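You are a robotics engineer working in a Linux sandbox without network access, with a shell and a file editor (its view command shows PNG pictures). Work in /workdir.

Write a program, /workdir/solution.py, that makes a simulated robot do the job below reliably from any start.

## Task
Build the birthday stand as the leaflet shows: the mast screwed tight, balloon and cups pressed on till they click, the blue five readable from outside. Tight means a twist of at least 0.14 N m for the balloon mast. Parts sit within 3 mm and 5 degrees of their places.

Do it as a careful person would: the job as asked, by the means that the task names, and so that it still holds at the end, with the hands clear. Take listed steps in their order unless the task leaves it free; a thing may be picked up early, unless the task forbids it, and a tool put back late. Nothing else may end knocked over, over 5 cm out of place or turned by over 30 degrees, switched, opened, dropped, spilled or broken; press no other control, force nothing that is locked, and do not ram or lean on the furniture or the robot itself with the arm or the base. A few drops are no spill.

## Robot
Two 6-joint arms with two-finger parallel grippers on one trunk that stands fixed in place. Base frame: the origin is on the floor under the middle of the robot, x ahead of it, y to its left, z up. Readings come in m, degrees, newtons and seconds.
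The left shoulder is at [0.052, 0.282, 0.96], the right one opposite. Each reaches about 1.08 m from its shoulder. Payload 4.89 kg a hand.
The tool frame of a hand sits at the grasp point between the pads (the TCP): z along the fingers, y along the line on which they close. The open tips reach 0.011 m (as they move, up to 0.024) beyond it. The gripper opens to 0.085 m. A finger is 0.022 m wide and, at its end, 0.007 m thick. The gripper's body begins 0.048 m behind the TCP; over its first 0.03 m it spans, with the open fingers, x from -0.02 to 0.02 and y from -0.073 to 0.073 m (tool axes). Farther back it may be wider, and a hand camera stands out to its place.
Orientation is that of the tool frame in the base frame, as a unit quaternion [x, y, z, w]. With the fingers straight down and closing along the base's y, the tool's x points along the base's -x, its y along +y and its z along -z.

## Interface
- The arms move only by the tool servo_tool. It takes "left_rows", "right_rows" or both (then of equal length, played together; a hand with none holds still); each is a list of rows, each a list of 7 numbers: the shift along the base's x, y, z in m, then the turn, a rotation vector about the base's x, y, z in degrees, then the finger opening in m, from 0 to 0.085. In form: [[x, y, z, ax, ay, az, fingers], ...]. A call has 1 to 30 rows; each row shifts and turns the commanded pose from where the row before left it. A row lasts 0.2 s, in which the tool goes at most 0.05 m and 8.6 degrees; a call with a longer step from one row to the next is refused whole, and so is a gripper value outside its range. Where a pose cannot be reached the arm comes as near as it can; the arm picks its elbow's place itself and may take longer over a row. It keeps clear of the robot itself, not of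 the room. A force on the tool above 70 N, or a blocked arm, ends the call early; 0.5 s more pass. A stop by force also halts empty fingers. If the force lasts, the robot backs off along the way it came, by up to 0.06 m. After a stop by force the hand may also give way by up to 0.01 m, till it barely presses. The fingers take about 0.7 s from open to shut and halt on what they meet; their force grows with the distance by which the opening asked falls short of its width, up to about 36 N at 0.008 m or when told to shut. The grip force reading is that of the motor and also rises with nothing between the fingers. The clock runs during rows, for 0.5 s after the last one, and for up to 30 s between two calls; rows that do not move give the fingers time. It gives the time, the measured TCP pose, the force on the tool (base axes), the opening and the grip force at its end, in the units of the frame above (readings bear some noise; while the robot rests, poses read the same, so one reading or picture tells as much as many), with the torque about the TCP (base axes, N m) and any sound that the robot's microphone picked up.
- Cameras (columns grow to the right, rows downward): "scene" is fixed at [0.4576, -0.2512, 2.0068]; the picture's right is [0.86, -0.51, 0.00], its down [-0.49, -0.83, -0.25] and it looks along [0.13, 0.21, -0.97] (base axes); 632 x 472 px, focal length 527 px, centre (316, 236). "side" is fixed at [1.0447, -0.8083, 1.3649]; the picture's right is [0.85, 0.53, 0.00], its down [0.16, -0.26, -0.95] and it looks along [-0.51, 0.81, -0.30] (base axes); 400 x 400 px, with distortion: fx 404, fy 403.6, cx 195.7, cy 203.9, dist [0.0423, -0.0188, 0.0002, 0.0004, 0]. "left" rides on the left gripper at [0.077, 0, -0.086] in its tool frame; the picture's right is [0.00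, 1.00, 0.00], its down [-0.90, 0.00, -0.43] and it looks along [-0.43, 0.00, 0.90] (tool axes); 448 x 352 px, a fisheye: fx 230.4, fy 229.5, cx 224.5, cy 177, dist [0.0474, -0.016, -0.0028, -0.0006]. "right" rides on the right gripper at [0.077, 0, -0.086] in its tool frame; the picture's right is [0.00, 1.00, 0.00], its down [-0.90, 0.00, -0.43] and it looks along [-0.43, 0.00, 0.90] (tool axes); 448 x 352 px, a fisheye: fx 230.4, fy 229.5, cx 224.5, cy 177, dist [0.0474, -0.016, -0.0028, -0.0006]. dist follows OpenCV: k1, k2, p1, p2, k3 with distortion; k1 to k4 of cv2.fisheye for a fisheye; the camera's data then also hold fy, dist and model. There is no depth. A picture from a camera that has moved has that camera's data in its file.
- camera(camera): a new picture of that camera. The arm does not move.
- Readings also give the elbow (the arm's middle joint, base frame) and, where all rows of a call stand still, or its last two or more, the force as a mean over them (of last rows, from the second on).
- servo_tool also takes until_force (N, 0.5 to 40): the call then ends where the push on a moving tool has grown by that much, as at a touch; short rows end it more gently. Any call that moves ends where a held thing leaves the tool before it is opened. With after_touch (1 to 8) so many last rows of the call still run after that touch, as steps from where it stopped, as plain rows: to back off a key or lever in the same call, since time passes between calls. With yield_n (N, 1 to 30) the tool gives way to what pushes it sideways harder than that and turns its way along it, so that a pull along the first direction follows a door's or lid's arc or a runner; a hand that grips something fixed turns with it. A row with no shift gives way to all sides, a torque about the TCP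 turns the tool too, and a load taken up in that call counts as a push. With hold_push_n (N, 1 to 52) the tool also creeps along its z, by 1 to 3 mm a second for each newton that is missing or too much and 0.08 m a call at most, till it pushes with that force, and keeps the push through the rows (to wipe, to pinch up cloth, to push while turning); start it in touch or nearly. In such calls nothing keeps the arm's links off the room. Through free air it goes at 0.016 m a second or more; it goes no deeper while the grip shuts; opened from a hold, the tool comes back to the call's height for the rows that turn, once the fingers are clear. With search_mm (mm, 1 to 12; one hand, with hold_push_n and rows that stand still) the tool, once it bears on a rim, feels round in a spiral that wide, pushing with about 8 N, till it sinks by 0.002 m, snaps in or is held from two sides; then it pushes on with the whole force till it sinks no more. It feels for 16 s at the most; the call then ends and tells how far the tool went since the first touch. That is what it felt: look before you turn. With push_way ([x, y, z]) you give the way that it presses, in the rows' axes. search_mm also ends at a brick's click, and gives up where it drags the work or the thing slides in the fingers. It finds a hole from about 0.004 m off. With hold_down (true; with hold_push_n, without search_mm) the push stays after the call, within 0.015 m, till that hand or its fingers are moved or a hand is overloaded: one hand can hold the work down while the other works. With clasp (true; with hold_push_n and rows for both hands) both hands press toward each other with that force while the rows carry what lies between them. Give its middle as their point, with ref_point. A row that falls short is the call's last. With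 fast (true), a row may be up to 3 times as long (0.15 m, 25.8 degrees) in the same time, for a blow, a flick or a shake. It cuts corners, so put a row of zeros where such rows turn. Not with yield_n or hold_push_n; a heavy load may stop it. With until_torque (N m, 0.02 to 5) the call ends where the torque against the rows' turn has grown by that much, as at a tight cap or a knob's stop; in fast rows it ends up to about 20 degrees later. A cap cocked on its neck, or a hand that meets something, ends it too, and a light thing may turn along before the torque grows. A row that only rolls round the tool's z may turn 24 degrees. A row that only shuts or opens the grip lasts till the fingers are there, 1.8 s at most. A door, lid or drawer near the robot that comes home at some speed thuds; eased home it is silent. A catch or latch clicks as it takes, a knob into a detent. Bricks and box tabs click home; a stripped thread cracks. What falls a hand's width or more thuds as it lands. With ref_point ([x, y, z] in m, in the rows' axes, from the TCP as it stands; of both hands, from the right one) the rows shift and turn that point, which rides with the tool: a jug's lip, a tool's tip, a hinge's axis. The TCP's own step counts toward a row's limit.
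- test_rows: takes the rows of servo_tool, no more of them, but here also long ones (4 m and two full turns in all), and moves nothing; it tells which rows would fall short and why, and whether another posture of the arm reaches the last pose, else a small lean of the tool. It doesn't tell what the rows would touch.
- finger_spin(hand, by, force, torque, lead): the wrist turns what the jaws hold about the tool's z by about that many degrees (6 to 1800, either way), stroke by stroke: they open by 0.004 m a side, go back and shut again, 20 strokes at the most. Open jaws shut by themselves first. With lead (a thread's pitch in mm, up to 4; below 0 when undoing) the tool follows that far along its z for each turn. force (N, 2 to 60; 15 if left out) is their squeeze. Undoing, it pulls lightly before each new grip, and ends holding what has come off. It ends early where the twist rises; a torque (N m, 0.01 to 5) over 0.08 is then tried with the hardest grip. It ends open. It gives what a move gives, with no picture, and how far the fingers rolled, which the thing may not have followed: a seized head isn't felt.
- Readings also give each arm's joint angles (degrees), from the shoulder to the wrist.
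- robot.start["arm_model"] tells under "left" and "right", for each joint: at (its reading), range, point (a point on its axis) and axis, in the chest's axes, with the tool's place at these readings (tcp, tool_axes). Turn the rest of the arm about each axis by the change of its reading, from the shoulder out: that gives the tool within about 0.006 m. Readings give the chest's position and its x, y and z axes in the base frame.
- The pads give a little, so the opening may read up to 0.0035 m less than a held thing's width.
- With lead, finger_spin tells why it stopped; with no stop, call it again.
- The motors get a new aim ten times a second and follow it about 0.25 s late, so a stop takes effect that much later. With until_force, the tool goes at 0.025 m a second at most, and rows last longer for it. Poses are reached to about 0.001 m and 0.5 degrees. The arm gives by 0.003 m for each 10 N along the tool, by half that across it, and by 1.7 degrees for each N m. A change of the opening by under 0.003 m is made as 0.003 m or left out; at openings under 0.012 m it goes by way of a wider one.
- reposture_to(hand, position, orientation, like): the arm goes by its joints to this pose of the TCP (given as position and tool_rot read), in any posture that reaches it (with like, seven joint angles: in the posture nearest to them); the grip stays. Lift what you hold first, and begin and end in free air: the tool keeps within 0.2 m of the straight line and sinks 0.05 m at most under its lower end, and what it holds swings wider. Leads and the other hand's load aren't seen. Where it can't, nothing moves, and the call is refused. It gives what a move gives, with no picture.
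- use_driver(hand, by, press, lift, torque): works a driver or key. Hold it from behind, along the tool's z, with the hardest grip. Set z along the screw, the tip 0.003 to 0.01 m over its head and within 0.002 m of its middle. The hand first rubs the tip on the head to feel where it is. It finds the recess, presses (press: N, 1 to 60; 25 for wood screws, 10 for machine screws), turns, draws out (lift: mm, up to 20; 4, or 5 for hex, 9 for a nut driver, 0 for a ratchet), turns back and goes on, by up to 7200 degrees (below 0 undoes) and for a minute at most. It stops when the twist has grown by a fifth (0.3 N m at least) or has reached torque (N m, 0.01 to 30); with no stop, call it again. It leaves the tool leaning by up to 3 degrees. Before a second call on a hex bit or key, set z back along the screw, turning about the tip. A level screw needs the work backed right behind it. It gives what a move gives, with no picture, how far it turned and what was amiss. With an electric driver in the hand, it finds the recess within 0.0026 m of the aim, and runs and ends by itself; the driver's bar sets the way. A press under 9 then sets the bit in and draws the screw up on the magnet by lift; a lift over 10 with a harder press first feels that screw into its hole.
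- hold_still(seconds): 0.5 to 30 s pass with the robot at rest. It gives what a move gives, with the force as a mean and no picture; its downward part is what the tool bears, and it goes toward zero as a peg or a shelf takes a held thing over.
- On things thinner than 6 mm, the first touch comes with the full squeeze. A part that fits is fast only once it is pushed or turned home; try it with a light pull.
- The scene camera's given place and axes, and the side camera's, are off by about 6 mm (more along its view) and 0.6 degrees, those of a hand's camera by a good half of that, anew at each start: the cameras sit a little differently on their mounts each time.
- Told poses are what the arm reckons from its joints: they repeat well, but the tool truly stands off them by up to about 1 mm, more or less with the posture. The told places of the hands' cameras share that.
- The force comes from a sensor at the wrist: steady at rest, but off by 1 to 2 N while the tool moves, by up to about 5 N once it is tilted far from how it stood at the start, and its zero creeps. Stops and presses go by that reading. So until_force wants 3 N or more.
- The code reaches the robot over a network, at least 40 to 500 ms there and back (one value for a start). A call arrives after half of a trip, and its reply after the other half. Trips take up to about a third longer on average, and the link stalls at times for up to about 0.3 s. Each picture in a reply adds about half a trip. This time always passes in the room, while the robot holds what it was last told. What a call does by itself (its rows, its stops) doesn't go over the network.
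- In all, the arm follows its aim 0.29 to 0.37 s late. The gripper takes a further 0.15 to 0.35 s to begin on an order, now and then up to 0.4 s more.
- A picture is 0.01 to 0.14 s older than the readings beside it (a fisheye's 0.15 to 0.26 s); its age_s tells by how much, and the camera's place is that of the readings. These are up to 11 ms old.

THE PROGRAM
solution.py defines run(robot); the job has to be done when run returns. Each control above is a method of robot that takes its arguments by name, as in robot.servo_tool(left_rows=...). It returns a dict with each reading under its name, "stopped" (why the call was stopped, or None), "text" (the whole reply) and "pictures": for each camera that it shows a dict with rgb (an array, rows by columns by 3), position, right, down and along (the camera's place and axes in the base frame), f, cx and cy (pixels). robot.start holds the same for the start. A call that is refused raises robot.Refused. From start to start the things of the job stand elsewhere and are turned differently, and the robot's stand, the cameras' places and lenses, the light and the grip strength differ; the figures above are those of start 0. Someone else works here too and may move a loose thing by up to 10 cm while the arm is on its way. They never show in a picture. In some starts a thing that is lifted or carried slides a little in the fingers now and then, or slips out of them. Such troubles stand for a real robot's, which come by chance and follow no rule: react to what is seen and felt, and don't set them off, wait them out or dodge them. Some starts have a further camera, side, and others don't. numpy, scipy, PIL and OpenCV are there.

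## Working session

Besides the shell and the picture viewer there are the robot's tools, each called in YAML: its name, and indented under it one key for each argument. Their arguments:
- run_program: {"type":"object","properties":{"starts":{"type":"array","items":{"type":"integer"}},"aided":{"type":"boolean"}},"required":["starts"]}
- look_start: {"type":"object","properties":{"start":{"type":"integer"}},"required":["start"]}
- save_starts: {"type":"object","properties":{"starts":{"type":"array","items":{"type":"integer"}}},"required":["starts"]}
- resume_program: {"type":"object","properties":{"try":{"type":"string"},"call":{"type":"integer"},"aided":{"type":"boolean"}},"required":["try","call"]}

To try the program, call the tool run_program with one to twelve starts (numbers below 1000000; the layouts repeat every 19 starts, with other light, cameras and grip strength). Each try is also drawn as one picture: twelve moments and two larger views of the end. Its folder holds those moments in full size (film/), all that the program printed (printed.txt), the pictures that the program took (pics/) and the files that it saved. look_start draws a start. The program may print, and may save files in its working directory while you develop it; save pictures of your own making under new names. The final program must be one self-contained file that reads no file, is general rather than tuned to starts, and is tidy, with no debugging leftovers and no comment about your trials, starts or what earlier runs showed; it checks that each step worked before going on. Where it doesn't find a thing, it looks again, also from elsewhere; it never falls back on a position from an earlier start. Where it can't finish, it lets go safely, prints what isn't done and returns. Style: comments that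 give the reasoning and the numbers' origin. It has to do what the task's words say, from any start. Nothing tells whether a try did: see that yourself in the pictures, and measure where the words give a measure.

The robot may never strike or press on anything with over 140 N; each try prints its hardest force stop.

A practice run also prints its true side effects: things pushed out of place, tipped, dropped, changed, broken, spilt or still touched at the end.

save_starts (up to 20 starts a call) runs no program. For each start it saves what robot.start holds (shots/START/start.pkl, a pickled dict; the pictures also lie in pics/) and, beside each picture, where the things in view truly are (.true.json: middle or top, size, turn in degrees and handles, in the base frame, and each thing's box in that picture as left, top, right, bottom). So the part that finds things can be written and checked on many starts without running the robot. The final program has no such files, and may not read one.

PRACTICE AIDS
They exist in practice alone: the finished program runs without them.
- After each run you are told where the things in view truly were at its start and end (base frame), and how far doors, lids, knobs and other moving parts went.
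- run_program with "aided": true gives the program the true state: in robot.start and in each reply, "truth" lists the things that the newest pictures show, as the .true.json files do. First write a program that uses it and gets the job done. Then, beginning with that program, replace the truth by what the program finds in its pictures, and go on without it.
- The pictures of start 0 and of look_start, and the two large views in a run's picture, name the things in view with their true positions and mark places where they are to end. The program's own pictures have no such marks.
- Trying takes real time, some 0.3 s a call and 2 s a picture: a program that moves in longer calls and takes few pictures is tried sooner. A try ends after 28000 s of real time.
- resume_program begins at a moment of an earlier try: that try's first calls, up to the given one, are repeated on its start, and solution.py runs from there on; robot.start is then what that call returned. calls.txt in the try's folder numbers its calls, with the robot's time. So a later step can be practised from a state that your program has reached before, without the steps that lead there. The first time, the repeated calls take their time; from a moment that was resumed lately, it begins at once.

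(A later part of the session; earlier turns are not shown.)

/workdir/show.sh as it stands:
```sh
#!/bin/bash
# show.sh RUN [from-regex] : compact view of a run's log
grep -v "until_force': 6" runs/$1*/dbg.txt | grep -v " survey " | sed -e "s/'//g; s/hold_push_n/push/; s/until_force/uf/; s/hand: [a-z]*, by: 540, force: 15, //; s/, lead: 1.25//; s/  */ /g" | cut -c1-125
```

run_program:
  starts: [80,81,82,83,84,85,86,87,88,89]
  aided: true

```text
start 80: the program ran to its end; ended at 1437 s after 828 calls; force stops 0; side effects: none; picture: runs/039_start80/film.png
truly, at the start (base frame, m): birthday stand middle [0.646, -0.034, 0.989], turned -44.0 degrees; birthday candle middle [0.391, 0.056, 1.021], turned -45.0 degrees; birthday candle middle [0.431, 0.095, 1.021], turned -45.0 degrees; birthday candle middle [0.47, 0.135, 1.021], turned -45.0 degrees; birthday candle middle [0.51, 0.175, 1.021], turned -45.0 degrees; birthday candle middle [0.549, 0.214, 1.021], turned -45.0 degrees; wooden five middle [0.555, -0.172, 1.004], turned -67.0 degrees; wooden heart middle [0.743, -0.187, 1.003], turned -42.0 degrees; wooden star middle [0.776, -0.15, 1.004], turned -42.0 degrees; candle cup middle [0.33, 0.096, 0.985], turned -124.0 degrees; candle cup middle [0.404, -0.041, 0.985], turned 48.0 degrees; candle cup middle [0.483, 0.23, 0.985], turned 31.0 degrees; candle cup middle [0.477, -0.088, 0.985], turned -19.0 degrees; candle cup middle [0.569, 0.314, 0.985], turned -101.0 degrees; balloon mast middle [0.781, -0.315, 0.982], turned 4.0 degrees; wooden balloon middle [0.913, -0.15, 0.989], turned -145.0 degrees
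truly, at the end (base frame, m): birthday stand middle [0.647, -0.036, 0.989], turned -44.0 degrees; birthday candle middle [0.556, -0.053, 1.044], turned 179.0 degrees; birthday candle middle [0.635, -0.127, 1.044], turned 7.0 degrees; birthday candle middle [0.711, 0.031, 1.044], turned -63.0 degrees; birthday candle middle [0.73, -0.076, 1.044], turned 93.0 degrees; birthday candle middle [0.603, 0.045, 1.044], turned -120.0 degrees; wooden five middle [0.584, -0.102, 1.015], turned -43.0 degrees; wooden heart middle [0.659, 0.055, 1.009], turned 173.0 degrees; wooden star middle [0.738, -0.019, 1.01], turned 100.0 degrees; candle cup middle [0.73, -0.075, 0.998], turned 166.0 degrees; candle cup middle [0.603, 0.045, 0.998], turned 108.0 degrees; candle cup middle [0.71, 0.031, 0.998], turned -104.0 degrees; candle cup middle [0.556, -0.052, 0.998], turned -146.0 degrees; candle cup middle [0.635, -0.127, 0.998], turned -86.0 degrees; balloon mast middle [0.647, -0.036, 1.052], turned 144.0 degrees; wooden balloon middle [0.647, -0.036, 1.123], turned -179.0 degrees
1 retries; The birthday stand is built. ; real 1143

start 81: the program ran to its end; ended at 1496 s after 820 calls; force stops 0; side effects: none; picture: runs/039_start81/film.png
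truly, at the start (base frame, m): birthday stand middle [0.692, 0.051, 0.989], turned -45.0 degrees; birthday candle middle [0.462, 0.127, 1.021], turned -45.0 degrees; birthday candle middle [0.501, 0.166, 1.021], turned -45.0 degrees; birthday candle middle [0.541, 0.206, 1.021], turned -45.0 degrees; birthday candle middle [0.581, 0.245, 1.021], turned -45.0 degrees; birthday candle middle [0.62, 0.285, 1.021], turned -45.0 degrees; wooden five middle [0.85, 0.107, 1.004], turned 57.0 degrees; wooden heart middle [0.76, -0.139, 1.003], turned -54.0 degrees; wooden star middle [0.801, -0.109, 1.004], turned -54.0 degrees; candle cup middle [0.525, -0.002, 0.985], turned 96.0 degrees; candle cup middle [0.576, -0.047, 0.985], turned 53.0 degrees; candle cup middle [0.696, 0.299, 0.985], turned 143.0 degrees; candle cup middle [0.404, 0.159, 0.985], turned -87.0 degrees; candle cup middle [0.523, 0.291, 0.985], turned 118.0 degrees; balloon mast middle [1.005, -0.029, 0.982], turned -50.0 degrees; wooden balloon middle [0.906, -0.088, 0.989], turned 151.0 degrees
truly, at the end (base frame, m): birthday stand middle [0.692, 0.05, 0.989], turned -45.0 degrees; birthday candle middle [0.65, 0.132, 1.044], turned -123.0 degrees; birthday candle middle [0.774, 0.009, 1.044], turned 4.0 degrees; birthday candle middle [0.757, 0.115, 1.044], turned -66.0 degrees; birthday candle middle [0.677, -0.041, 1.044], turned -99.0 degrees; birthday candle middle [0.601, 0.036, 1.044], turned -81.0 degrees; wooden five middle [0.626, -0.015, 1.015], turned -45.0 degrees; wooden heart middle [0.706, 0.141, 1.009], turned 171.0 degrees; wooden star middle [0.783, 0.065, 1.01], turned 99.0 degrees; candle cup middle [0.678, -0.041, 0.997], turned 46.0 degrees; candle cup middle [0.774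, 0.009, 0.998], turned 70.0 degrees; candle cup middle [0.757, 0.115, 0.997], turned -126.0 degrees; candle cup middle [0.601, 0.036, 0.998], turned -74.0 degrees; candle cup middle [0.65, 0.132, 0.998], turned 80.0 degrees; balloon mast middle [0.692, 0.05, 1.052], turned -78.0 degrees; wooden balloon middle [0.692, 0.05, 1.123], turned -4.0 degrees
0 retries; The birthday stand is built. ; real 1169

start 82: the program ran to its end; ended at 1730 s after 872 calls; force stops 0; side effects: none; picture: runs/039_start82/film.png
truly, at the start (base frame, m): birthday stand middle [0.635, -0.03, 0.989], turned -45.0 degrees; birthday candle middle [0.408, 0.042, 1.021], turned -42.0 degrees; birthday candle middle [0.445, 0.084, 1.021], turned -42.0 degrees; birthday candle middle [0.482, 0.126, 1.021], turned -42.0 degrees; birthday candle middle [0.52, 0.168, 1.021], turned -42.0 degrees; birthday candle middle [0.557, 0.209, 1.021], turned -42.0 degrees; wooden five middle [0.574, -0.18, 1.004], turned -2.0 degrees; wooden heart middle [0.723, -0.237, 1.003], turned -50.0 degrees; wooden star middle [0.761, -0.205, 1.004], turned -50.0 degrees; candle cup middle [0.691, 0.15, 0.985], turned -145.0 degrees; candle cup middle [0.567, 0.3, 0.985], turned 91.0 degrees; candle cup middle [0.609, 0.21, 0.989], turned -31.0 degrees; candle cup middle [0.39, -0.02, 0.985], turned -87.0 degrees; candle cup middle [0.752, 0.079, 0.985], turned -88.0 degrees; balloon mast middle [0.908, -0.014, 0.982], turned 68.0 degrees; wooden balloon middle [0.876, -0.128, 0.989], turned 22.0 degrees
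truly, at the end (base frame, m): birthday stand middle [0.628, -0.031, 0.989], turned -45.0 degrees; birthday candle middle [0.613, -0.122, 1.044], turned 176.0 degrees; birthday candle middle [0.537, -0.046, 1.044], turned -16.0 degrees; birthday candle middle [0.693, 0.034, 1.044], turned -62.0 degrees; birthday candle middle [0.586, 0.051, 1.044], turned -76.0 degrees; birthday candle middle [0.71, -0.073, 1.044], turned -132.0 degrees; wooden five middle [0.563, -0.096, 1.015], turned -45.0 degrees; wooden heart middle [0.642, 0.059, 1.009], turned -9.0 degrees; wooden star middle [0.719, -0.017, 1.01], turned 99.0 degrees; candle cup middle [0.693, 0.034, 0.997], turned -145.0 degrees; candle cup middle [0.614, -0.122, 0.997], turned -169.0 degrees; candle cup middle [0.537, -0.046, 0.997], turned 19.0 degrees; candle cup middle [0.71, -0.073, 0.998], turned -128.0 degrees; candle cup middle [0.586, 0.051, 0.997], turned -16.0 degrees; balloon mast middle [0.628, -0.031, 1.052], turned 164.0 degrees; wooden balloon middle [0.628, -0.031, 1.123], turned 106.0 degrees
2 retries; The birthday stand is built. ; real 1290

start 83: the program ran to its end; ended at 1537 s after 809 calls; force stops 0; side effects: none; picture: runs/039_start83/film.png
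truly, at the start (base frame, m): birthday stand middle [0.704, -0.041, 0.989], turned -43.0 degrees; birthday candle middle [0.462, 0.056, 1.021], turned -45.0 degrees; birthday candle middle [0.501, 0.095, 1.021], turned -45.0 degrees; birthday candle middle [0.541, 0.135, 1.021], turned -45.0 degrees; birthday candle middle [0.581, 0.175, 1.021], turned -45.0 degrees; birthday candle middle [0.62, 0.214, 1.021], turned -45.0 degrees; wooden five middle [0.838, -0.273, 1.004], turned -157.0 degrees; wooden heart middle [0.877, -0.124, 1.003], turned -49.0 degrees; wooden star middle [0.915, -0.091, 1.004], turned -49.0 degrees; candle cup middle [0.501, 0.016, 0.99], turned -45.0 degrees; candle cup middle [0.511, 0.187, 0.985], turned 122.0 degrees; candle cup middle [0.765, 0.176, 0.985], turned 156.0 degrees; candle cup middle [0.422, 0.113, 0.985], turned -13.0 degrees; candle cup middle [0.443, -0.007, 0.985], turned 20.0 degrees; balloon mast middle [0.86, 0.053, 0.982], turned 70.0 degrees; wooden balloon middle [0.929, -0.276, 0.989], turned -111.0 degrees
truly, at the end (base frame, m): birthday stand middle [0.704, -0.041, 0.989], turned -43.0 degrees; birthday candle middle [0.693, -0.132, 1.044], turned -95.0 degrees; birthday candle middle [0.659, 0.039, 1.044], turned -149.0 degrees; birthday candle middle [0.788, -0.079, 1.044], turned 8.0 degrees; birthday candle middle [0.614, -0.059, 1.044], turned -170.0 degrees; birthday candle middle [0.767, 0.027, 1.044], turned 3.0 degrees; wooden five middle [0.641, -0.109, 1.015], turned -43.0 degrees; wooden heart middle [0.715, 0.051, 1.009], turned -7.0 degrees; wooden star middle [0.795, -0.023, 1.01], turned -79.0 degrees; candle cup middle [0.659, 0.039, 0.998], turned -166.0 degrees; candle cup middle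 [0.767, 0.027, 0.998], turned 81.0 degrees; candle cup middle [0.614, -0.059, 0.997], turned -1.0 degrees; candle cup middle [0.693, -0.132, 0.998], turned -161.0 degrees; candle cup middle [0.788, -0.079, 0.997], turned -5.0 degrees; balloon mast middle [0.704, -0.041, 1.052], turned 141.0 degrees; wooden balloon middle [0.704, -0.041, 1.123], turned 152.0 degrees
0 retries; The birthday stand is built. ; real 1157

start 84: the program ran to its end; ended at 1604 s after 808 calls; force stops 0; side effects: none; picture: runs/039_start84/film.png
truly, at the start (base frame, m): birthday stand middle [0.622, -0.047, 0.989], turned -51.0 degrees; birthday candle middle [0.391, 0.056, 1.021], turned -45.0 degrees; birthday candle middle [0.431, 0.095, 1.021], turned -45.0 degrees; birthday candle middle [0.47, 0.135, 1.021], turned -45.0 degrees; birthday candle middle [0.51, 0.175, 1.021], turned -45.0 degrees; birthday candle middle [0.549, 0.214, 1.021], turned -45.0 degrees; wooden five middle [0.862, -0.064, 1.004], turned 9.0 degrees; wooden heart middle [0.712, -0.232, 1.003], turned -38.0 degrees; wooden star middle [0.743, -0.193, 1.004], turned -38.0 degrees; candle cup middle [0.402, -0.017, 0.985], turned 126.0 degrees; candle cup middle [0.802, 0.057, 0.985], turned -76.0 degrees; candle cup middle [0.49, 0.249, 0.985], turned -161.0 degrees; candle cup middle [0.315, 0.045, 0.985], turned -174.0 degrees; candle cup middle [0.609, 0.338, 0.985], turned 1.0 degrees; balloon mast middle [0.705, 0.166, 0.982], turned 164.0 degrees; wooden balloon middle [0.902, -0.175, 0.989], turned -152.0 degrees
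truly, at the end (base frame, m): birthday stand middle [0.622, -0.047, 0.989], turned -51.0 degrees; birthday candle middle [0.7, -0.098, 1.044], turned -135.0 degrees; birthday candle middle [0.599, -0.136, 1.044], turned 165.0 degrees; birthday candle middle [0.53, -0.052, 1.044], turned -40.0 degrees; birthday candle middle [0.694, 0.011, 1.044], turned 132.0 degrees; birthday candle middle [0.589, 0.039, 1.044], turned -149.0 degrees; wooden five middle [0.551, -0.105, 1.015], turned -51.0 degrees; wooden heart middle [0.646, 0.042, 1.009], turned -15.0 degrees; wooden star middle [0.714, -0.042, 1.01], turned 93.0 degrees; candle cup middle [0.599, -0.136, 0.998], turned 125.0 degrees; candle cup middle [0.589, 0.038, 0.998], turned -8.0 degrees; candle cup middle [0.699, -0.097, 0.998], turned 1.0 degrees; candle cup middle [0.694, 0.011, 0.998], turned 177.0 degrees; candle cup middle [0.53, -0.052, 0.998], turned -133.0 degrees; balloon mast middle [0.622, -0.047, 1.052], turned 92.0 degrees; wooden balloon middle [0.622, -0.047, 1.123], turned 100.0 degrees
0 retries; The birthday stand is built. ; real 1166

start 85: the program ran to its end; ended at 1526 s after 788 calls; force stops 0; side effects: none; picture: runs/039_start85/film.png
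truly, at the start (base frame, m): birthday stand middle [0.636, -0.038, 0.989], turned -47.0 degrees; birthday candle middle [0.413, 0.046, 1.021], turned -42.0 degrees; birthday candle middle [0.45, 0.088, 1.021], turned -42.0 degrees; birthday candle middle [0.488, 0.13, 1.021], turned -42.0 degrees; birthday candle middle [0.525, 0.172, 1.021], turned -42.0 degrees; birthday candle middle [0.562, 0.214, 1.021], turned -42.0 degrees; wooden five middle [0.898, -0.202, 1.004], turned 82.0 degrees; wooden heart middle [0.778, -0.17, 1.003], turned -46.0 degrees; wooden star middle [0.814, -0.135, 1.004], turned -46.0 degrees; candle cup middle [0.378, 0.122, 0.985], turned 36.0 degrees; candle cup middle [0.459, 0.195, 0.985], turned -11.0 degrees; candle cup middle [0.467, -0.09, 0.985], turned -161.0 degrees; candle cup middle [0.356, 0.01, 0.985], turned 71.0 degrees; candle cup middle [0.628, 0.256, 0.985], turned -179.0 degrees; balloon mast middle [0.787, -0.268, 0.982], turned 162.0 degrees; wooden balloon middle [0.886, -0.099, 0.989], turned 157.0 degrees
truly, at the end (base frame, m): birthday stand middle [0.637, -0.039, 0.989], turned -47.0 degrees; birthday candle middle [0.718, -0.083, 1.044], turned 99.0 degrees; birthday candle middle [0.619, -0.129, 1.044], turned 44.0 degrees; birthday candle middle [0.705, 0.024, 1.044], turned 138.0 degrees; birthday candle middle [0.546, -0.05, 1.044], turned -170.0 degrees; birthday candle middle [0.599, 0.045, 1.044], turned -109.0 degrees; wooden five middle [0.57, -0.101, 1.015], turned -47.0 degrees; wooden heart middle [0.655, 0.052, 1.009], turned -11.0 degrees; wooden star middle [0.729, -0.028, 1.01], turned 96.0 degrees; candle cup middle [0.599, 0.045, 0.998], turned 88.0 degrees; candle cup middle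 [0.546, -0.05, 0.998], turned -5.0 degrees; candle cup middle [0.718, -0.084, 0.997], turned -145.0 degrees; candle cup middle [0.705, 0.024, 0.997], turned 54.0 degrees; candle cup middle [0.619, -0.129, 0.997], turned 53.0 degrees; balloon mast middle [0.637, -0.039, 1.052], turned 174.0 degrees; wooden balloon middle [0.637, -0.039, 1.123], turned -132.0 degrees
0 retries; The birthday stand is built. ; real 1207

start 86: the program ran to its end; ended at 1519 s after 816 calls; force stops 0; side effects: none; picture: runs/039_start86/film.png
truly, at the start (base frame, m): birthday stand middle [0.645, -0.027, 0.989], turned -51.0 degrees; birthday candle middle [0.391, 0.056, 1.021], turned -45.0 degrees; birthday candle middle [0.431, 0.095, 1.021], turned -45.0 degrees; birthday candle middle [0.47, 0.135, 1.021], turned -45.0 degrees; birthday candle middle [0.51, 0.175, 1.021], turned -45.0 degrees; birthday candle middle [0.549, 0.214, 1.021], turned -45.0 degrees; wooden five middle [0.513, -0.115, 1.004], turned 137.0 degrees; wooden heart middle [0.721, -0.217, 1.003], turned -50.0 degrees; wooden star middle [0.759, -0.185, 1.004], turned -50.0 degrees; candle cup middle [0.379, 0.124, 0.985], turned -135.0 degrees; candle cup middle [0.442, -0.063, 0.985], turned -174.0 degrees; candle cup middle [0.633, 0.234, 0.985], turned -85.0 degrees; candle cup middle [0.47, 0.218, 0.985], turned -173.0 degrees; candle cup middle [0.683, 0.191, 0.985], turned -12.0 degrees; balloon mast middle [0.873, -0.284, 0.982], turned -146.0 degrees; wooden balloon middle [0.867, -0.125, 0.989], turned 47.0 degrees
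truly, at the end (base frame, m): birthday stand middle [0.645, -0.028, 0.989], turned -52.0 degrees; birthday candle middle [0.62, -0.116, 1.044], turned -28.0 degrees; birthday candle middle [0.553, -0.031, 1.044], turned 124.0 degrees; birthday candle middle [0.721, -0.079, 1.044], turned 54.0 degrees; birthday candle middle [0.718, 0.029, 1.044], turned 32.0 degrees; birthday candle middle [0.613, 0.059, 1.044], turned -144.0 degrees; wooden five middle [0.572, -0.084, 1.015], turned -52.0 degrees; wooden heart middle [0.67, 0.06, 1.009], turned 164.0 degrees; wooden star middle [0.737, -0.024, 1.01], turned 92.0 degrees; candle cup middle [0.613, 0.058, 0.997], turned -112.0 degrees; candle cup middle [0.62, -0.116, 0.997], turned 32.0 degrees; candle cup middle [0.717, 0.029, 0.998], turned -111.0 degrees; candle cup middle [0.721, -0.079, 0.998], turned -7.0 degrees; candle cup middle [0.553, -0.031, 0.997], turned -169.0 degrees; balloon mast middle [0.645, -0.028, 1.052], turned -115.0 degrees; wooden balloon middle [0.645, -0.028, 1.123], turned -171.0 degrees
1 retries; The birthday stand is built. ; real 1188

start 87: the program ran to its end; ended at 1552 s after 811 calls; force stops 0; side effects: none; picture: runs/039_start87/film.png
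truly, at the start (base frame, m): birthday stand middle [0.621, -0.05, 0.989], turned -49.0 degrees; birthday candle middle [0.401, 0.051, 1.021], turned -45.0 degrees; birthday candle middle [0.44, 0.091, 1.021], turned -45.0 degrees; birthday candle middle [0.48, 0.13, 1.021], turned -45.0 degrees; birthday candle middle [0.52, 0.169, 1.021], turned -45.0 degrees; birthday candle middle [0.56, 0.209, 1.021], turned -45.0 degrees; wooden five middle [0.771, -0.308, 1.004], turned 66.0 degrees; wooden heart middle [0.729, -0.239, 1.003], turned -46.0 degrees; wooden star middle [0.764, -0.204, 1.004], turned -46.0 degrees; candle cup middle [0.508, 0.245, 0.985], turned -54.0 degrees; candle cup middle [0.414, -0.013, 0.989], turned 48.0 degrees; candle cup middle [0.423, 0.156, 0.985], turned -133.0 degrees; candle cup middle [0.766, 0.054, 0.985], turned -33.0 degrees; candle cup middle [0.694, 0.269, 0.985], turned 141.0 degrees; balloon mast middle [0.888, -0.205, 0.982], turned 10.0 degrees; wooden balloon middle [0.814, -0.118, 0.989], turned 27.0 degrees
truly, at the end (base frame, m): birthday stand middle [0.622, -0.05, 0.989], turned -49.0 degrees; birthday candle middle [0.692, 0.011, 1.044], turned 30.0 degrees; birthday candle middle [0.603, -0.14, 1.044], turned -1.0 degrees; birthday candle middle [0.586, 0.035, 1.044], turned 3.0 degrees; birthday candle middle [0.702, -0.096, 1.044], turned 53.0 degrees; birthday candle middle [0.531, -0.059, 1.044], turned -180.0 degrees; wooden five middle [0.553, -0.11, 1.015], turned -48.0 degrees; wooden heart middle [0.643, 0.04, 1.009], turned 167.0 degrees; wooden star middle [0.714, -0.042, 1.01], turned 96.0 degrees; candle cup middle [0.586, 0.034, 0.998], turned -11.0 degrees; candle cup middle [0.602,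 -0.14, 0.998], turned 48.0 degrees; candle cup middle [0.702, -0.097, 0.997], turned 107.0 degrees; candle cup middle [0.691, 0.011, 0.997], turned 52.0 degrees; candle cup middle [0.531, -0.059, 0.998], turned 54.0 degrees; balloon mast middle [0.622, -0.05, 1.052], turned 148.0 degrees; wooden balloon middle [0.622, -0.05, 1.123], turned -142.0 degrees
0 retries; The birthday stand is built. ; real 1180

start 88: the program ran to its end; ended at 1888 s after 847 calls; force stops 0; side effects: none; picture: runs/039_start88/film.png
truly, at the start (base frame, m): birthday stand middle [0.674, 0.023, 0.989], turned -43.0 degrees; birthday candle middle [0.426, 0.091, 1.021], turned -45.0 degrees; birthday candle middle [0.466, 0.131, 1.021], turned -45.0 degrees; birthday candle middle [0.506, 0.17, 1.021], turned -45.0 degrees; birthday candle middle [0.545, 0.21, 1.021], turned -45.0 degrees; birthday candle middle [0.585, 0.25, 1.021], turned -45.0 degrees; wooden five middle [0.59, -0.1, 1.004], turned -59.0 degrees; wooden heart middle [0.844, -0.171, 1.003], turned -26.0 degrees; wooden star middle [0.865, -0.126, 1.004], turned -26.0 degrees; candle cup middle [0.512, 0.24, 0.985], turned 130.0 degrees; candle cup middle [0.339, 0.087, 0.985], turned 109.0 degrees; candle cup middle [0.405, 0.142, 0.985], turned -148.0 degrees; candle cup middle [0.462, 0.215, 0.985], turned 55.0 degrees; candle cup middle [0.524, -0.06, 0.985], turned -128.0 degrees; balloon mast middle [0.87, 0.031, 0.982], turned 111.0 degrees; wooden balloon middle [0.889, -0.037, 0.989], turned 40.0 degrees
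truly, at the end (base frame, m): birthday stand middle [0.671, 0.023, 0.989], turned -43.0 degrees; birthday candle middle [0.66, -0.068, 1.044], turned 62.0 degrees; birthday candle middle [0.627, 0.103, 1.044], turned -117.0 degrees; birthday candle middle [0.754, -0.016, 1.044], turned 19.0 degrees; birthday candle middle [0.734, 0.09, 1.044], turned -161.0 degrees; birthday candle middle [0.58, 0.006, 1.044], turned -65.0 degrees; wooden five middle [0.608, -0.044, 1.015], turned -43.0 degrees; wooden heart middle [0.683, 0.115, 1.009], turned -8.0 degrees; wooden star middle [0.761, 0.041, 1.01], turned 101.0 degrees; candle cup middle [0.581, 0.006, 0.997], turned -126.0 degrees; candle cup middle [0.754, -0.016, 0.997], turned 37.0 degrees; candle cup middle [0.659, -0.068, 0.997], turned 22.0 degrees; candle cup middle [0.627, 0.104, 0.998], turned -1.0 degrees; candle cup middle [0.734, 0.09, 0.998], turned -47.0 degrees; balloon mast middle [0.671, 0.023, 1.052], turned 68.0 degrees; wooden balloon middle [0.671, 0.023, 1.123], turned 59.0 degrees
1 retries; The birthday stand is built. ; real 1303

start 89: the program ran to its end; ended at 1390 s after 787 calls; force stops 0; side effects: none; picture: runs/039_start89/film.png
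truly, at the start (base frame, m): birthday stand middle [0.635, -0.03, 0.989], turned -45.0 degrees; birthday candle middle [0.43, 0.073, 1.021], turned -43.0 degrees; birthday candle middle [0.468, 0.114, 1.021], turned -43.0 degrees; birthday candle middle [0.506, 0.155, 1.021], turned -43.0 degrees; birthday candle middle [0.544, 0.196, 1.021], turned -43.0 degrees; birthday candle middle [0.582, 0.238, 1.021], turned -43.0 degrees; wooden five middle [0.563, -0.198, 1.004], turned -124.0 degrees; wooden heart middle [0.758, -0.245, 1.003], turned -8.0 degrees; wooden star middle [0.765, -0.196, 1.004], turned -8.0 degrees; candle cup middle [0.392, 0.145, 0.985], turned -154.0 degrees; candle cup middle [0.51, 0.255, 0.985], turned -117.0 degrees; candle cup middle [0.799, -0.086, 0.985], turned 19.0 degrees; candle cup middle [0.361, 0.047, 0.985], turned -142.0 degrees; candle cup middle [0.452, -0.059, 0.985], turned -122.0 degrees; balloon mast middle [0.884, -0.078, 0.982], turned -103.0 degrees; wooden balloon middle [0.778, 0.08, 0.989], turned 18.0 degrees
truly, at the end (base frame, m): birthday stand middle [0.636, -0.029, 0.989], turned -45.0 degrees; birthday candle middle [0.594, 0.053, 1.044], turned -137.0 degrees; birthday candle middle [0.621, -0.12, 1.044], turned 172.0 degrees; birthday candle middle [0.545, -0.043, 1.044], turned -15.0 degrees; birthday candle middle [0.701, 0.036, 1.044], turned 28.0 degrees; birthday candle middle [0.718, -0.071, 1.044], turned 38.0 degrees; wooden five middle [0.571, -0.094, 1.015], turned -45.0 degrees; wooden heart middle [0.65, 0.062, 1.009], turned -9.0 degrees; wooden star middle [0.727, -0.014, 1.01], turned 99.0 degrees; candle cup middle [0.718, -0.071, 0.997], turned 32.0 degrees; candle cup middle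 [0.545, -0.044, 0.997], turned -110.0 degrees; candle cup middle [0.622, -0.12, 0.998], turned -36.0 degrees; candle cup middle [0.701, 0.036, 0.998], turned -144.0 degrees; candle cup middle [0.594, 0.053, 0.998], turned -49.0 degrees; balloon mast middle [0.636, -0.029, 1.052], turned 2.0 degrees; wooden balloon middle [0.636, -0.029, 1.123], turned 179.0 degrees
0 retries; The birthday stand is built. ; real 1126
```

```bash
cd /workdir && ls && cat build.sh && wc -l src/*.py && ls runs | tail -15
```

```text
build.sh
data.py
dropset.py
dv.py
ed.py
exp
fake.py
last.sh
lib.py
mkresume.py
mont.py
pics
replay.py
runs
shots
show.sh
show2.sh
solution.py
src
start0
v
#!/bin/bash
# usage: build.sh [extra files...]  -> solution.py
cd /workdir && cat src/[a-z]_*.py "$@" > solution.py
   182 src/a_geometry.py
    91 src/b_robot_model.py
   239 src/c_kit.py
   152 src/d_view.py
   290 src/e_find.py
   197 src/f_table.py
   227 src/g_arms.py
   298 src/h_plan.py
   273 src/i_eyes.py
   403 src/j_build.py
  2352 total
034_start72
035_start74
036_start71
037_start74
038_start72
039_start80
039_start81
039_start82
039_start83
039_start84
039_start85
039_start86
039_start87
039_start88
039_start89
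```

```bash
cd /workdir && cat show2.sh; for s in 80 82 86 88; do echo "=== $s"; ./show2.sh 039_start$s 2>&1 | cut -c1-220 | head -90; done
```

```text
#!/bin/bash
./show.sh $1 | grep -E "Trying|DROPPED|SKIPPED|MOUNTED|locate|confirm|PRESSED" | sed -e 's/Trying again/T/; s/ yaw.*//' | cut -c1-90
=== 80
 #45 confirm mast 0.45 err [ 5.4 -2.6 0.5] tilt 97.0/97
 #52 locate 0.81 err [ 1.5 -1.5 0. ] tilt 96.8/97
MOUNTED mast felt True
 #108 confirm balloon 0.78 err [-1.5 -0.8 1.7] tilt 79.0/79
 #115 locate 0.68 err [-0.2 1. 1.3] tilt 79.1/79
MOUNTED balloon felt True
 #158 confirm cup 0.77 err [1.3 0.1 0.4] tilt 0.0/0
 #164 locate 0.72 err [ 1.6 -0.5 0.6] tilt 0.1/0
MOUNTED cup felt True
 #216 confirm cup 0.85 err [ 0.7 -0.8 0.4] tilt 0.0/0
 #223 locate 0.79 err [ 0.4 -0.6 0.6] tilt 0.1/0
MOUNTED cup felt True
 #269 confirm cup 0.80 err [-0.3 -0.2 0.4] tilt 0.0/0
 #276 locate 0.69 err [0.2 0.1 0.6] tilt 0.1/0
MOUNTED cup felt True
 #322 confirm cup 0.79 err [-0.6 1.6 0.4] tilt 0.0/0
 #329 locate 0.67 err [-0.4 1.4 0.5] tilt 0.0/0
MOUNTED cup felt True
 #372 confirm cup 0.84 err [0.5 1.3 0.4] tilt 0.0/0
 #378 locate 0.78 err [0.6 0.8 0.6] tilt 0.1/0
T: the left arm was stopped on its way: stopped in row 4 (left hand): the held thing left 
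 #397 confirm cup 0.54 err [-2.1 0.4 1.4] tilt 0.0/62
 #403 locate 0.76 err [-0.4 1. -0.5] tilt 61.4/62
 #410 locate 0.73 err [-0.4 0.8 -0.2] tilt 61.4/62
MOUNTED cup felt True
 #456 confirm star 0.66 err [ 0.8 -0.6 0.1] tilt 0.0/0
 #462 locate 0.73 err [ 1.1 -0.5 0.3] tilt 0.1/0
MOUNTED star felt True
 #506 confirm heart 0.76 err [ 1.3 -0.4 -0.4] tilt 0.0/0
 #512 locate 0.59 err [ 0.9 -1. -0.2] tilt 0.2/0
MOUNTED heart felt True
 #555 confirm five 0.86 err [ 2. -0.1 0.1] tilt 0.0/0
 #561 locate 0.80 err [ 1.2 -0.6 0.9] tilt 0.5/0
MOUNTED five felt True
 #605 confirm candle 0.79 err [ 0.9 -1.4 0.1] tilt 0.0/0
 #611 locate 0.78 err [ 0.5 -0.6 -0.1] tilt 0.3/0
MOUNTED candle felt True
 #650 confirm candle 0.80 err [0.2 0.5 0.1] tilt 0.0/0
 #657 locate 0.73 err [0.2 0.9 0.4] tilt 0.3/0
MOUNTED candle felt True
 #697 confirm candle 0.81 err [ 0.3 -0.6 0.1] tilt 0.0/0
 #703 locate 0.80 err [ 0.2 1.1 -0.4] tilt 0.4/0
MOUNTED candle felt True
 #742 confirm candle 0.75 err [ 1.4 -1.6 0.1] tilt 0.0/0
 #747 locate 0.73 err [ 1. -0.1 0. ] tilt 0.4/0
MOUNTED candle felt True
 #786 confirm candle 0.79 err [ 0.3 -0.6 0.1] tilt 0.0/0
 #792 locate 0.74 err [ 0.3 0.6 -0.2] tilt 0.4/0
MOUNTED candle felt True
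=== 82
 #45 confirm mast 0.45 err [3. 0.8 0.5] tilt 97.0/97
 #52 locate 0.75 err [ 0.6 -0.8 0.5] tilt 97.0/97
MOUNTED mast felt True
 #107 confirm balloon 0.81 err [-1.3 -2.4 1.6] tilt 79.0/79
 #114 locate 0.71 err [-0.4 -2.3 0.9] tilt 79.0/79
MOUNTED balloon felt True
 #152 confirm cup 0.73 err [-0.1 -0.4 0.3] tilt 0.0/0
 #158 locate 0.67 err [-0. 0.1 0.2] tilt 0.3/0
MOUNTED cup felt True
T: the cup is not where it was seen.
 #216 confirm cup 0.70 err [-0.9 0.7 0.3] tilt 0.0/0
 #223 locate 0.62 err [-0.2 1.4 0.2] tilt 0.0/0
MOUNTED cup felt True
 #268 confirm cup 0.75 err [-0.4 0.6 0.3] tilt 0.0/0
 #275 locate 0.68 err [0.1 1.1 0.3] tilt 0.1/0
MOUNTED cup felt True
 #319 confirm cup 0.70 err [-2.5 3.9 -3.7] tilt 0.0/5
 #325 locate 0.76 err [-0.3 1.8 -0.2] tilt 2.6/5
 #365 PRESSED cup off 4.9
T: the cup is not home.
 #375 confirm cup 0.69 err [-5.4 4.2 9.3] tilt 0.0/6
 #381 locate 0.61 err [-1.4 0.6 3.4] tilt 6.4/6
 #420 PRESSED cup off 0.5
MOUNTED cup felt False
 #432 confirm cup 0.81 err [ 0.8 1.3 -0.7] tilt 0.0/0
 #439 locate 0.71 err [ 0.8 0.8 -0.1] tilt 0.2/0
MOUNTED cup felt True
 #489 confirm star 0.49 err [-1.8 -1.8 0. ] tilt 0.0/0
 #496 locate 0.47 err [-0.4 -0.9 -0.6] tilt 0.4/0
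 #503 locate 0.63 err [ 0.3 -0.3 0.2] tilt 0.3/0
MOUNTED star felt True
 #546 confirm heart 0.73 err [ 0.1 -0.2 -0.5] tilt 0.0/0
 #552 locate 0.60 err [-0.2 -0.4 -0.3] tilt 0.3/0
MOUNTED heart felt True
 #592 confirm five 0.77 err [-0.4 -0.1 0. ] tilt 0.0/0
 #599 locate 0.73 err [-0.1 0.1 0.1] tilt 0.2/0
MOUNTED five felt True
 #643 confirm candle 0.79 err [-0.7 0.7 0. ] tilt 0.0/0
 #649 locate 0.70 err [-0.3 -0.4 -0.2] tilt 0.2/0
MOUNTED candle felt True
 #689 confirm candle 0.80 err [ 0.6 -1. 0. ] tilt 0.0/0
 #695 locate 0.74 err [ 0.4 -0.3 0.2] tilt 0.4/0
MOUNTED candle felt True
 #735 confirm candle 0.76 err [ 0.6 -2. 0. ] tilt 0.0/0
 #741 locate 0.65 err [ 0.7 -0.4 -0.1] tilt 0.4/0
MOUNTED candle felt True
 #779 confirm candle 0.73 err [ 0.4 -1.5 0. ] tilt 0.0/0
 #785 locate 0.70 err [ 0.1 0.2 -0.2] tilt 0.2/0
MOUNTED candle felt True
 #827 confirm candle 0.70 err [-0.3 -0.4 0. ] tilt 0.0/0
 #833 locate 0.70 err [-0.3 0.1 -0.1] tilt 0.4/0
MOUNTED candle felt True
=== 86
 #45 confirm mast 0.59 err [3.4 1.1 0.5] tilt 97.0/97
 #52 locate 0.79 err [ 0.8 0.9 -0.1] tilt 96.8/97
MOUNTED mast felt True
 #107 confirm balloon 0.85 err [-0.1 -1. 1.6] tilt 79.0/79
 #114 locate 0.75 err [0.5 0.4 0.4] tilt 79.2/79
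MOUNTED balloon felt True
 #152 confirm cup 0.77 err [0.3 0.5 0.3] tilt 0.0/0
 #158 locate 0.72 err [-0.3 0.5 0.6] tilt 0.1/0
MOUNTED cup felt True
 #206 confirm cup 0.72 err [-0.5 0.1 0.3] tilt 0.0/0
 #212 locate 0.69 err [-0.3 0.4 0.4] tilt 0.1/0
MOUNTED cup felt True
 #258 confirm cup 0.83 err [-0.6 0.6 0.3] tilt 0.0/0
 #265 locate 0.76 err [-0.5 1. 0.5] tilt 0.1/0
MOUNTED cup felt True
 #310 confirm cup 0.76 err [-0.3 -0. 0.3] tilt 0.0/0
 #316 locate 0.71 err [-0. -0. 0.5] tilt 0.0/0
MOUNTED cup felt True
 #360 confirm cup 0.76 err [-0.4 -0.5 0.3] tilt 0.0/0
 #366 locate 0.64 err [-0.3 -0.1 0.8] tilt 0.2/0
MOUNTED cup felt True
 #409 confirm star 0.45 err [-3.1 -0.4 0. ] tilt 0.0/0
 #416 locate 0.54 err [ 0.3 1.2 -0.1] tilt 0.1/0
 #423 locate 0.52 err [ 2.7 -1.5 10.6] tilt 143.5/0
 #429 locate 0.57 err [ 0.5 1.5 -0.4] tilt 0.7/0
T: no clear way to take the star.
 #439 confirm star 0.59 err [-0.8 0.1 0. ] tilt 0.0/0
 #445 locate 0.55 err [ 0.3 0.8 -0. ] tilt 0.1/0
MOUNTED star felt True
 #496 confirm heart 0.74 err [ 0.5 1.3 -0.5] tilt 0.0/0
 #500 locate 0.57 err [-0. 0.9 -0. ] tilt 0.1/0
MOUNTED heart felt True
 #538 confirm five 0.84 err [-0.3 0.5 0. ] tilt 0.0/0
 #544 locate 0.77 err [-0. 0.9 -0.4] tilt 0.3/0
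MOUNTED five felt True
 #585 confirm candle 0.72 err [-0.4 2.9 0. ] tilt 0.0/0
 #591 locate 0.68 err [ 0.4 0.8 -0.1] tilt 0.3/0
MOUNTED candle felt True
 #629 confirm candle 0.77 err [ 0.5 -1.8 0. ] tilt 0.0/0
 #635 locate 0.71 err [ 0.3 -1. 0.3] tilt 0.3/0
MOUNTED candle felt True
 #677 confirm candle 0.81 err [ 1. -1.6 0. ] tilt 0.0/0
 #683 locate 0.74 err [ 0.9 -0.4 -0.2] tilt 0.1/0
MOUNTED candle felt True
 #721 confirm candle 0.78 err [ 0.1 -0.2 0. ] tilt 0.0/0
 #735 locate 0.81 err [-0.1 -0. -0. ] tilt 0.1/0
MOUNTED candle felt True
 #776 confirm candle 0.73 err [ 0.4 -1.7 0. ] tilt 0.0/0
 #783 locate 0.79 err [ 0.3 -0.8 -0. ] tilt 0.2/0
MOUNTED candle felt True
=== 88
 #45 confirm mast 0.68 err [-0.4 -5. 1.5] tilt 97.0/97
 #52 locate 0.78 err [-1.4 -1. 1.6] tilt 97.0/97
MOUNTED mast felt True
 #109 confirm balloon 0.85 err [-1.7 -1.9 2.6] tilt 79.0/79
 #116 locate 0.72 err [-0.7 -1. 1.5] tilt 78.8/79
T: the balloon has to be taken anew.
 #139 confirm balloon 0.86 err [ 1. -4.1 2.6] tilt 79.0/79
 #146 locate 0.72 err [ 1.1 -3.1 1.9] tilt 79.0/79
MOUNTED balloon felt True
 #198 confirm cup 0.73 err [-0.2 -2.3 1.3] tilt 0.0/0
 #205 locate 0.53 err [-0. -2.9 2. ] tilt 0.0/0
MOUNTED cup felt True
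 #251 confirm cup 0.80 err [-0.6 -0. 1.3] tilt 0.0/0
 #257 locate 0.69 err [-0.3 -0.2 1.2] tilt 0.1/0
MOUNTED cup felt True
 #303 confirm cup 0.82 err [-1.1 -0.6 1.3] tilt 0.0/0
 #310 locate 0.66 err [ 0.7 -0.8 1.2] tilt 0.1/0
 #352 PRESSED cup off 0.3
MOUNTED cup felt False
 #366 confirm cup 0.77 err [-0.3 -1.1 1.3] tilt 0.0/0
 #373 locate 0.64 err [ 0.7 -1.1 1. ] tilt 0.2/0
MOUNTED cup felt True
 #416 confirm cup 0.83 err [ 0.1 -2.2 1.3] tilt 0.0/0
 #423 locate 0.64 err [ 1.3 -1.7 0.5] tilt 0.3/0
MOUNTED cup felt True
 #473 confirm star 0.54 err [-0.9 -3.7 1. ] tilt 0.0/0
 #479 locate 0.61 err [ 1.3 -1. 0.4] tilt 0.2/0
MOUNTED star felt True
 #522 confirm heart 0.72 err [-0.3 -1.9 0.5] tilt 0.0/0
 #528 locate 0.59 err [ 0.2 -1.2 -0.1] tilt 0.4/0
MOUNTED heart felt True
 #574 confirm five 0.84 err [-0.2 -1.5 1. ] tilt 0.0/0
 #580 locate 0.78 err [-0.3 -1.6 1.2] tilt 0.4/0
MOUNTED five felt True
 #620 confirm candle 0.73 err [ 0.9 -0.2 1. ] tilt 0.0/0
 #626 locate 0.60 err [ 0.9 -0.4 1.1] tilt 0.3/0
MOUNTED candle felt True
 #669 confirm candle 0.79 err [-0.4 -0.5 1. ] tilt 0.0/0
 #675 locate 0.72 err [-0.6 -0.4 0.5] tilt 0.2/0
MOUNTED candle felt True
 #715 confirm candle 0.75 err [-0.5 -1.8 1. ] tilt 0.0/0
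 #721 locate 0.70 err [-0.9 -0.4 1. ] tilt 0.2/0
MOUNTED candle felt True
 #761 confirm candle 0.79 err [-1. -2.6 1. ] tilt 0.0/0
 #767 locate 0.71 err [-1. -1.1 0.9] tilt 0.1/0
MOUNTED candle felt True
 #805 confirm candle 0.74 err [ 0.4 -2.7 1. ] tilt 0.0/0
 #811 locate 0.67 err [ 0.6 -0.4 0.6] tilt 0.5/0
MOUNTED candle felt True
```

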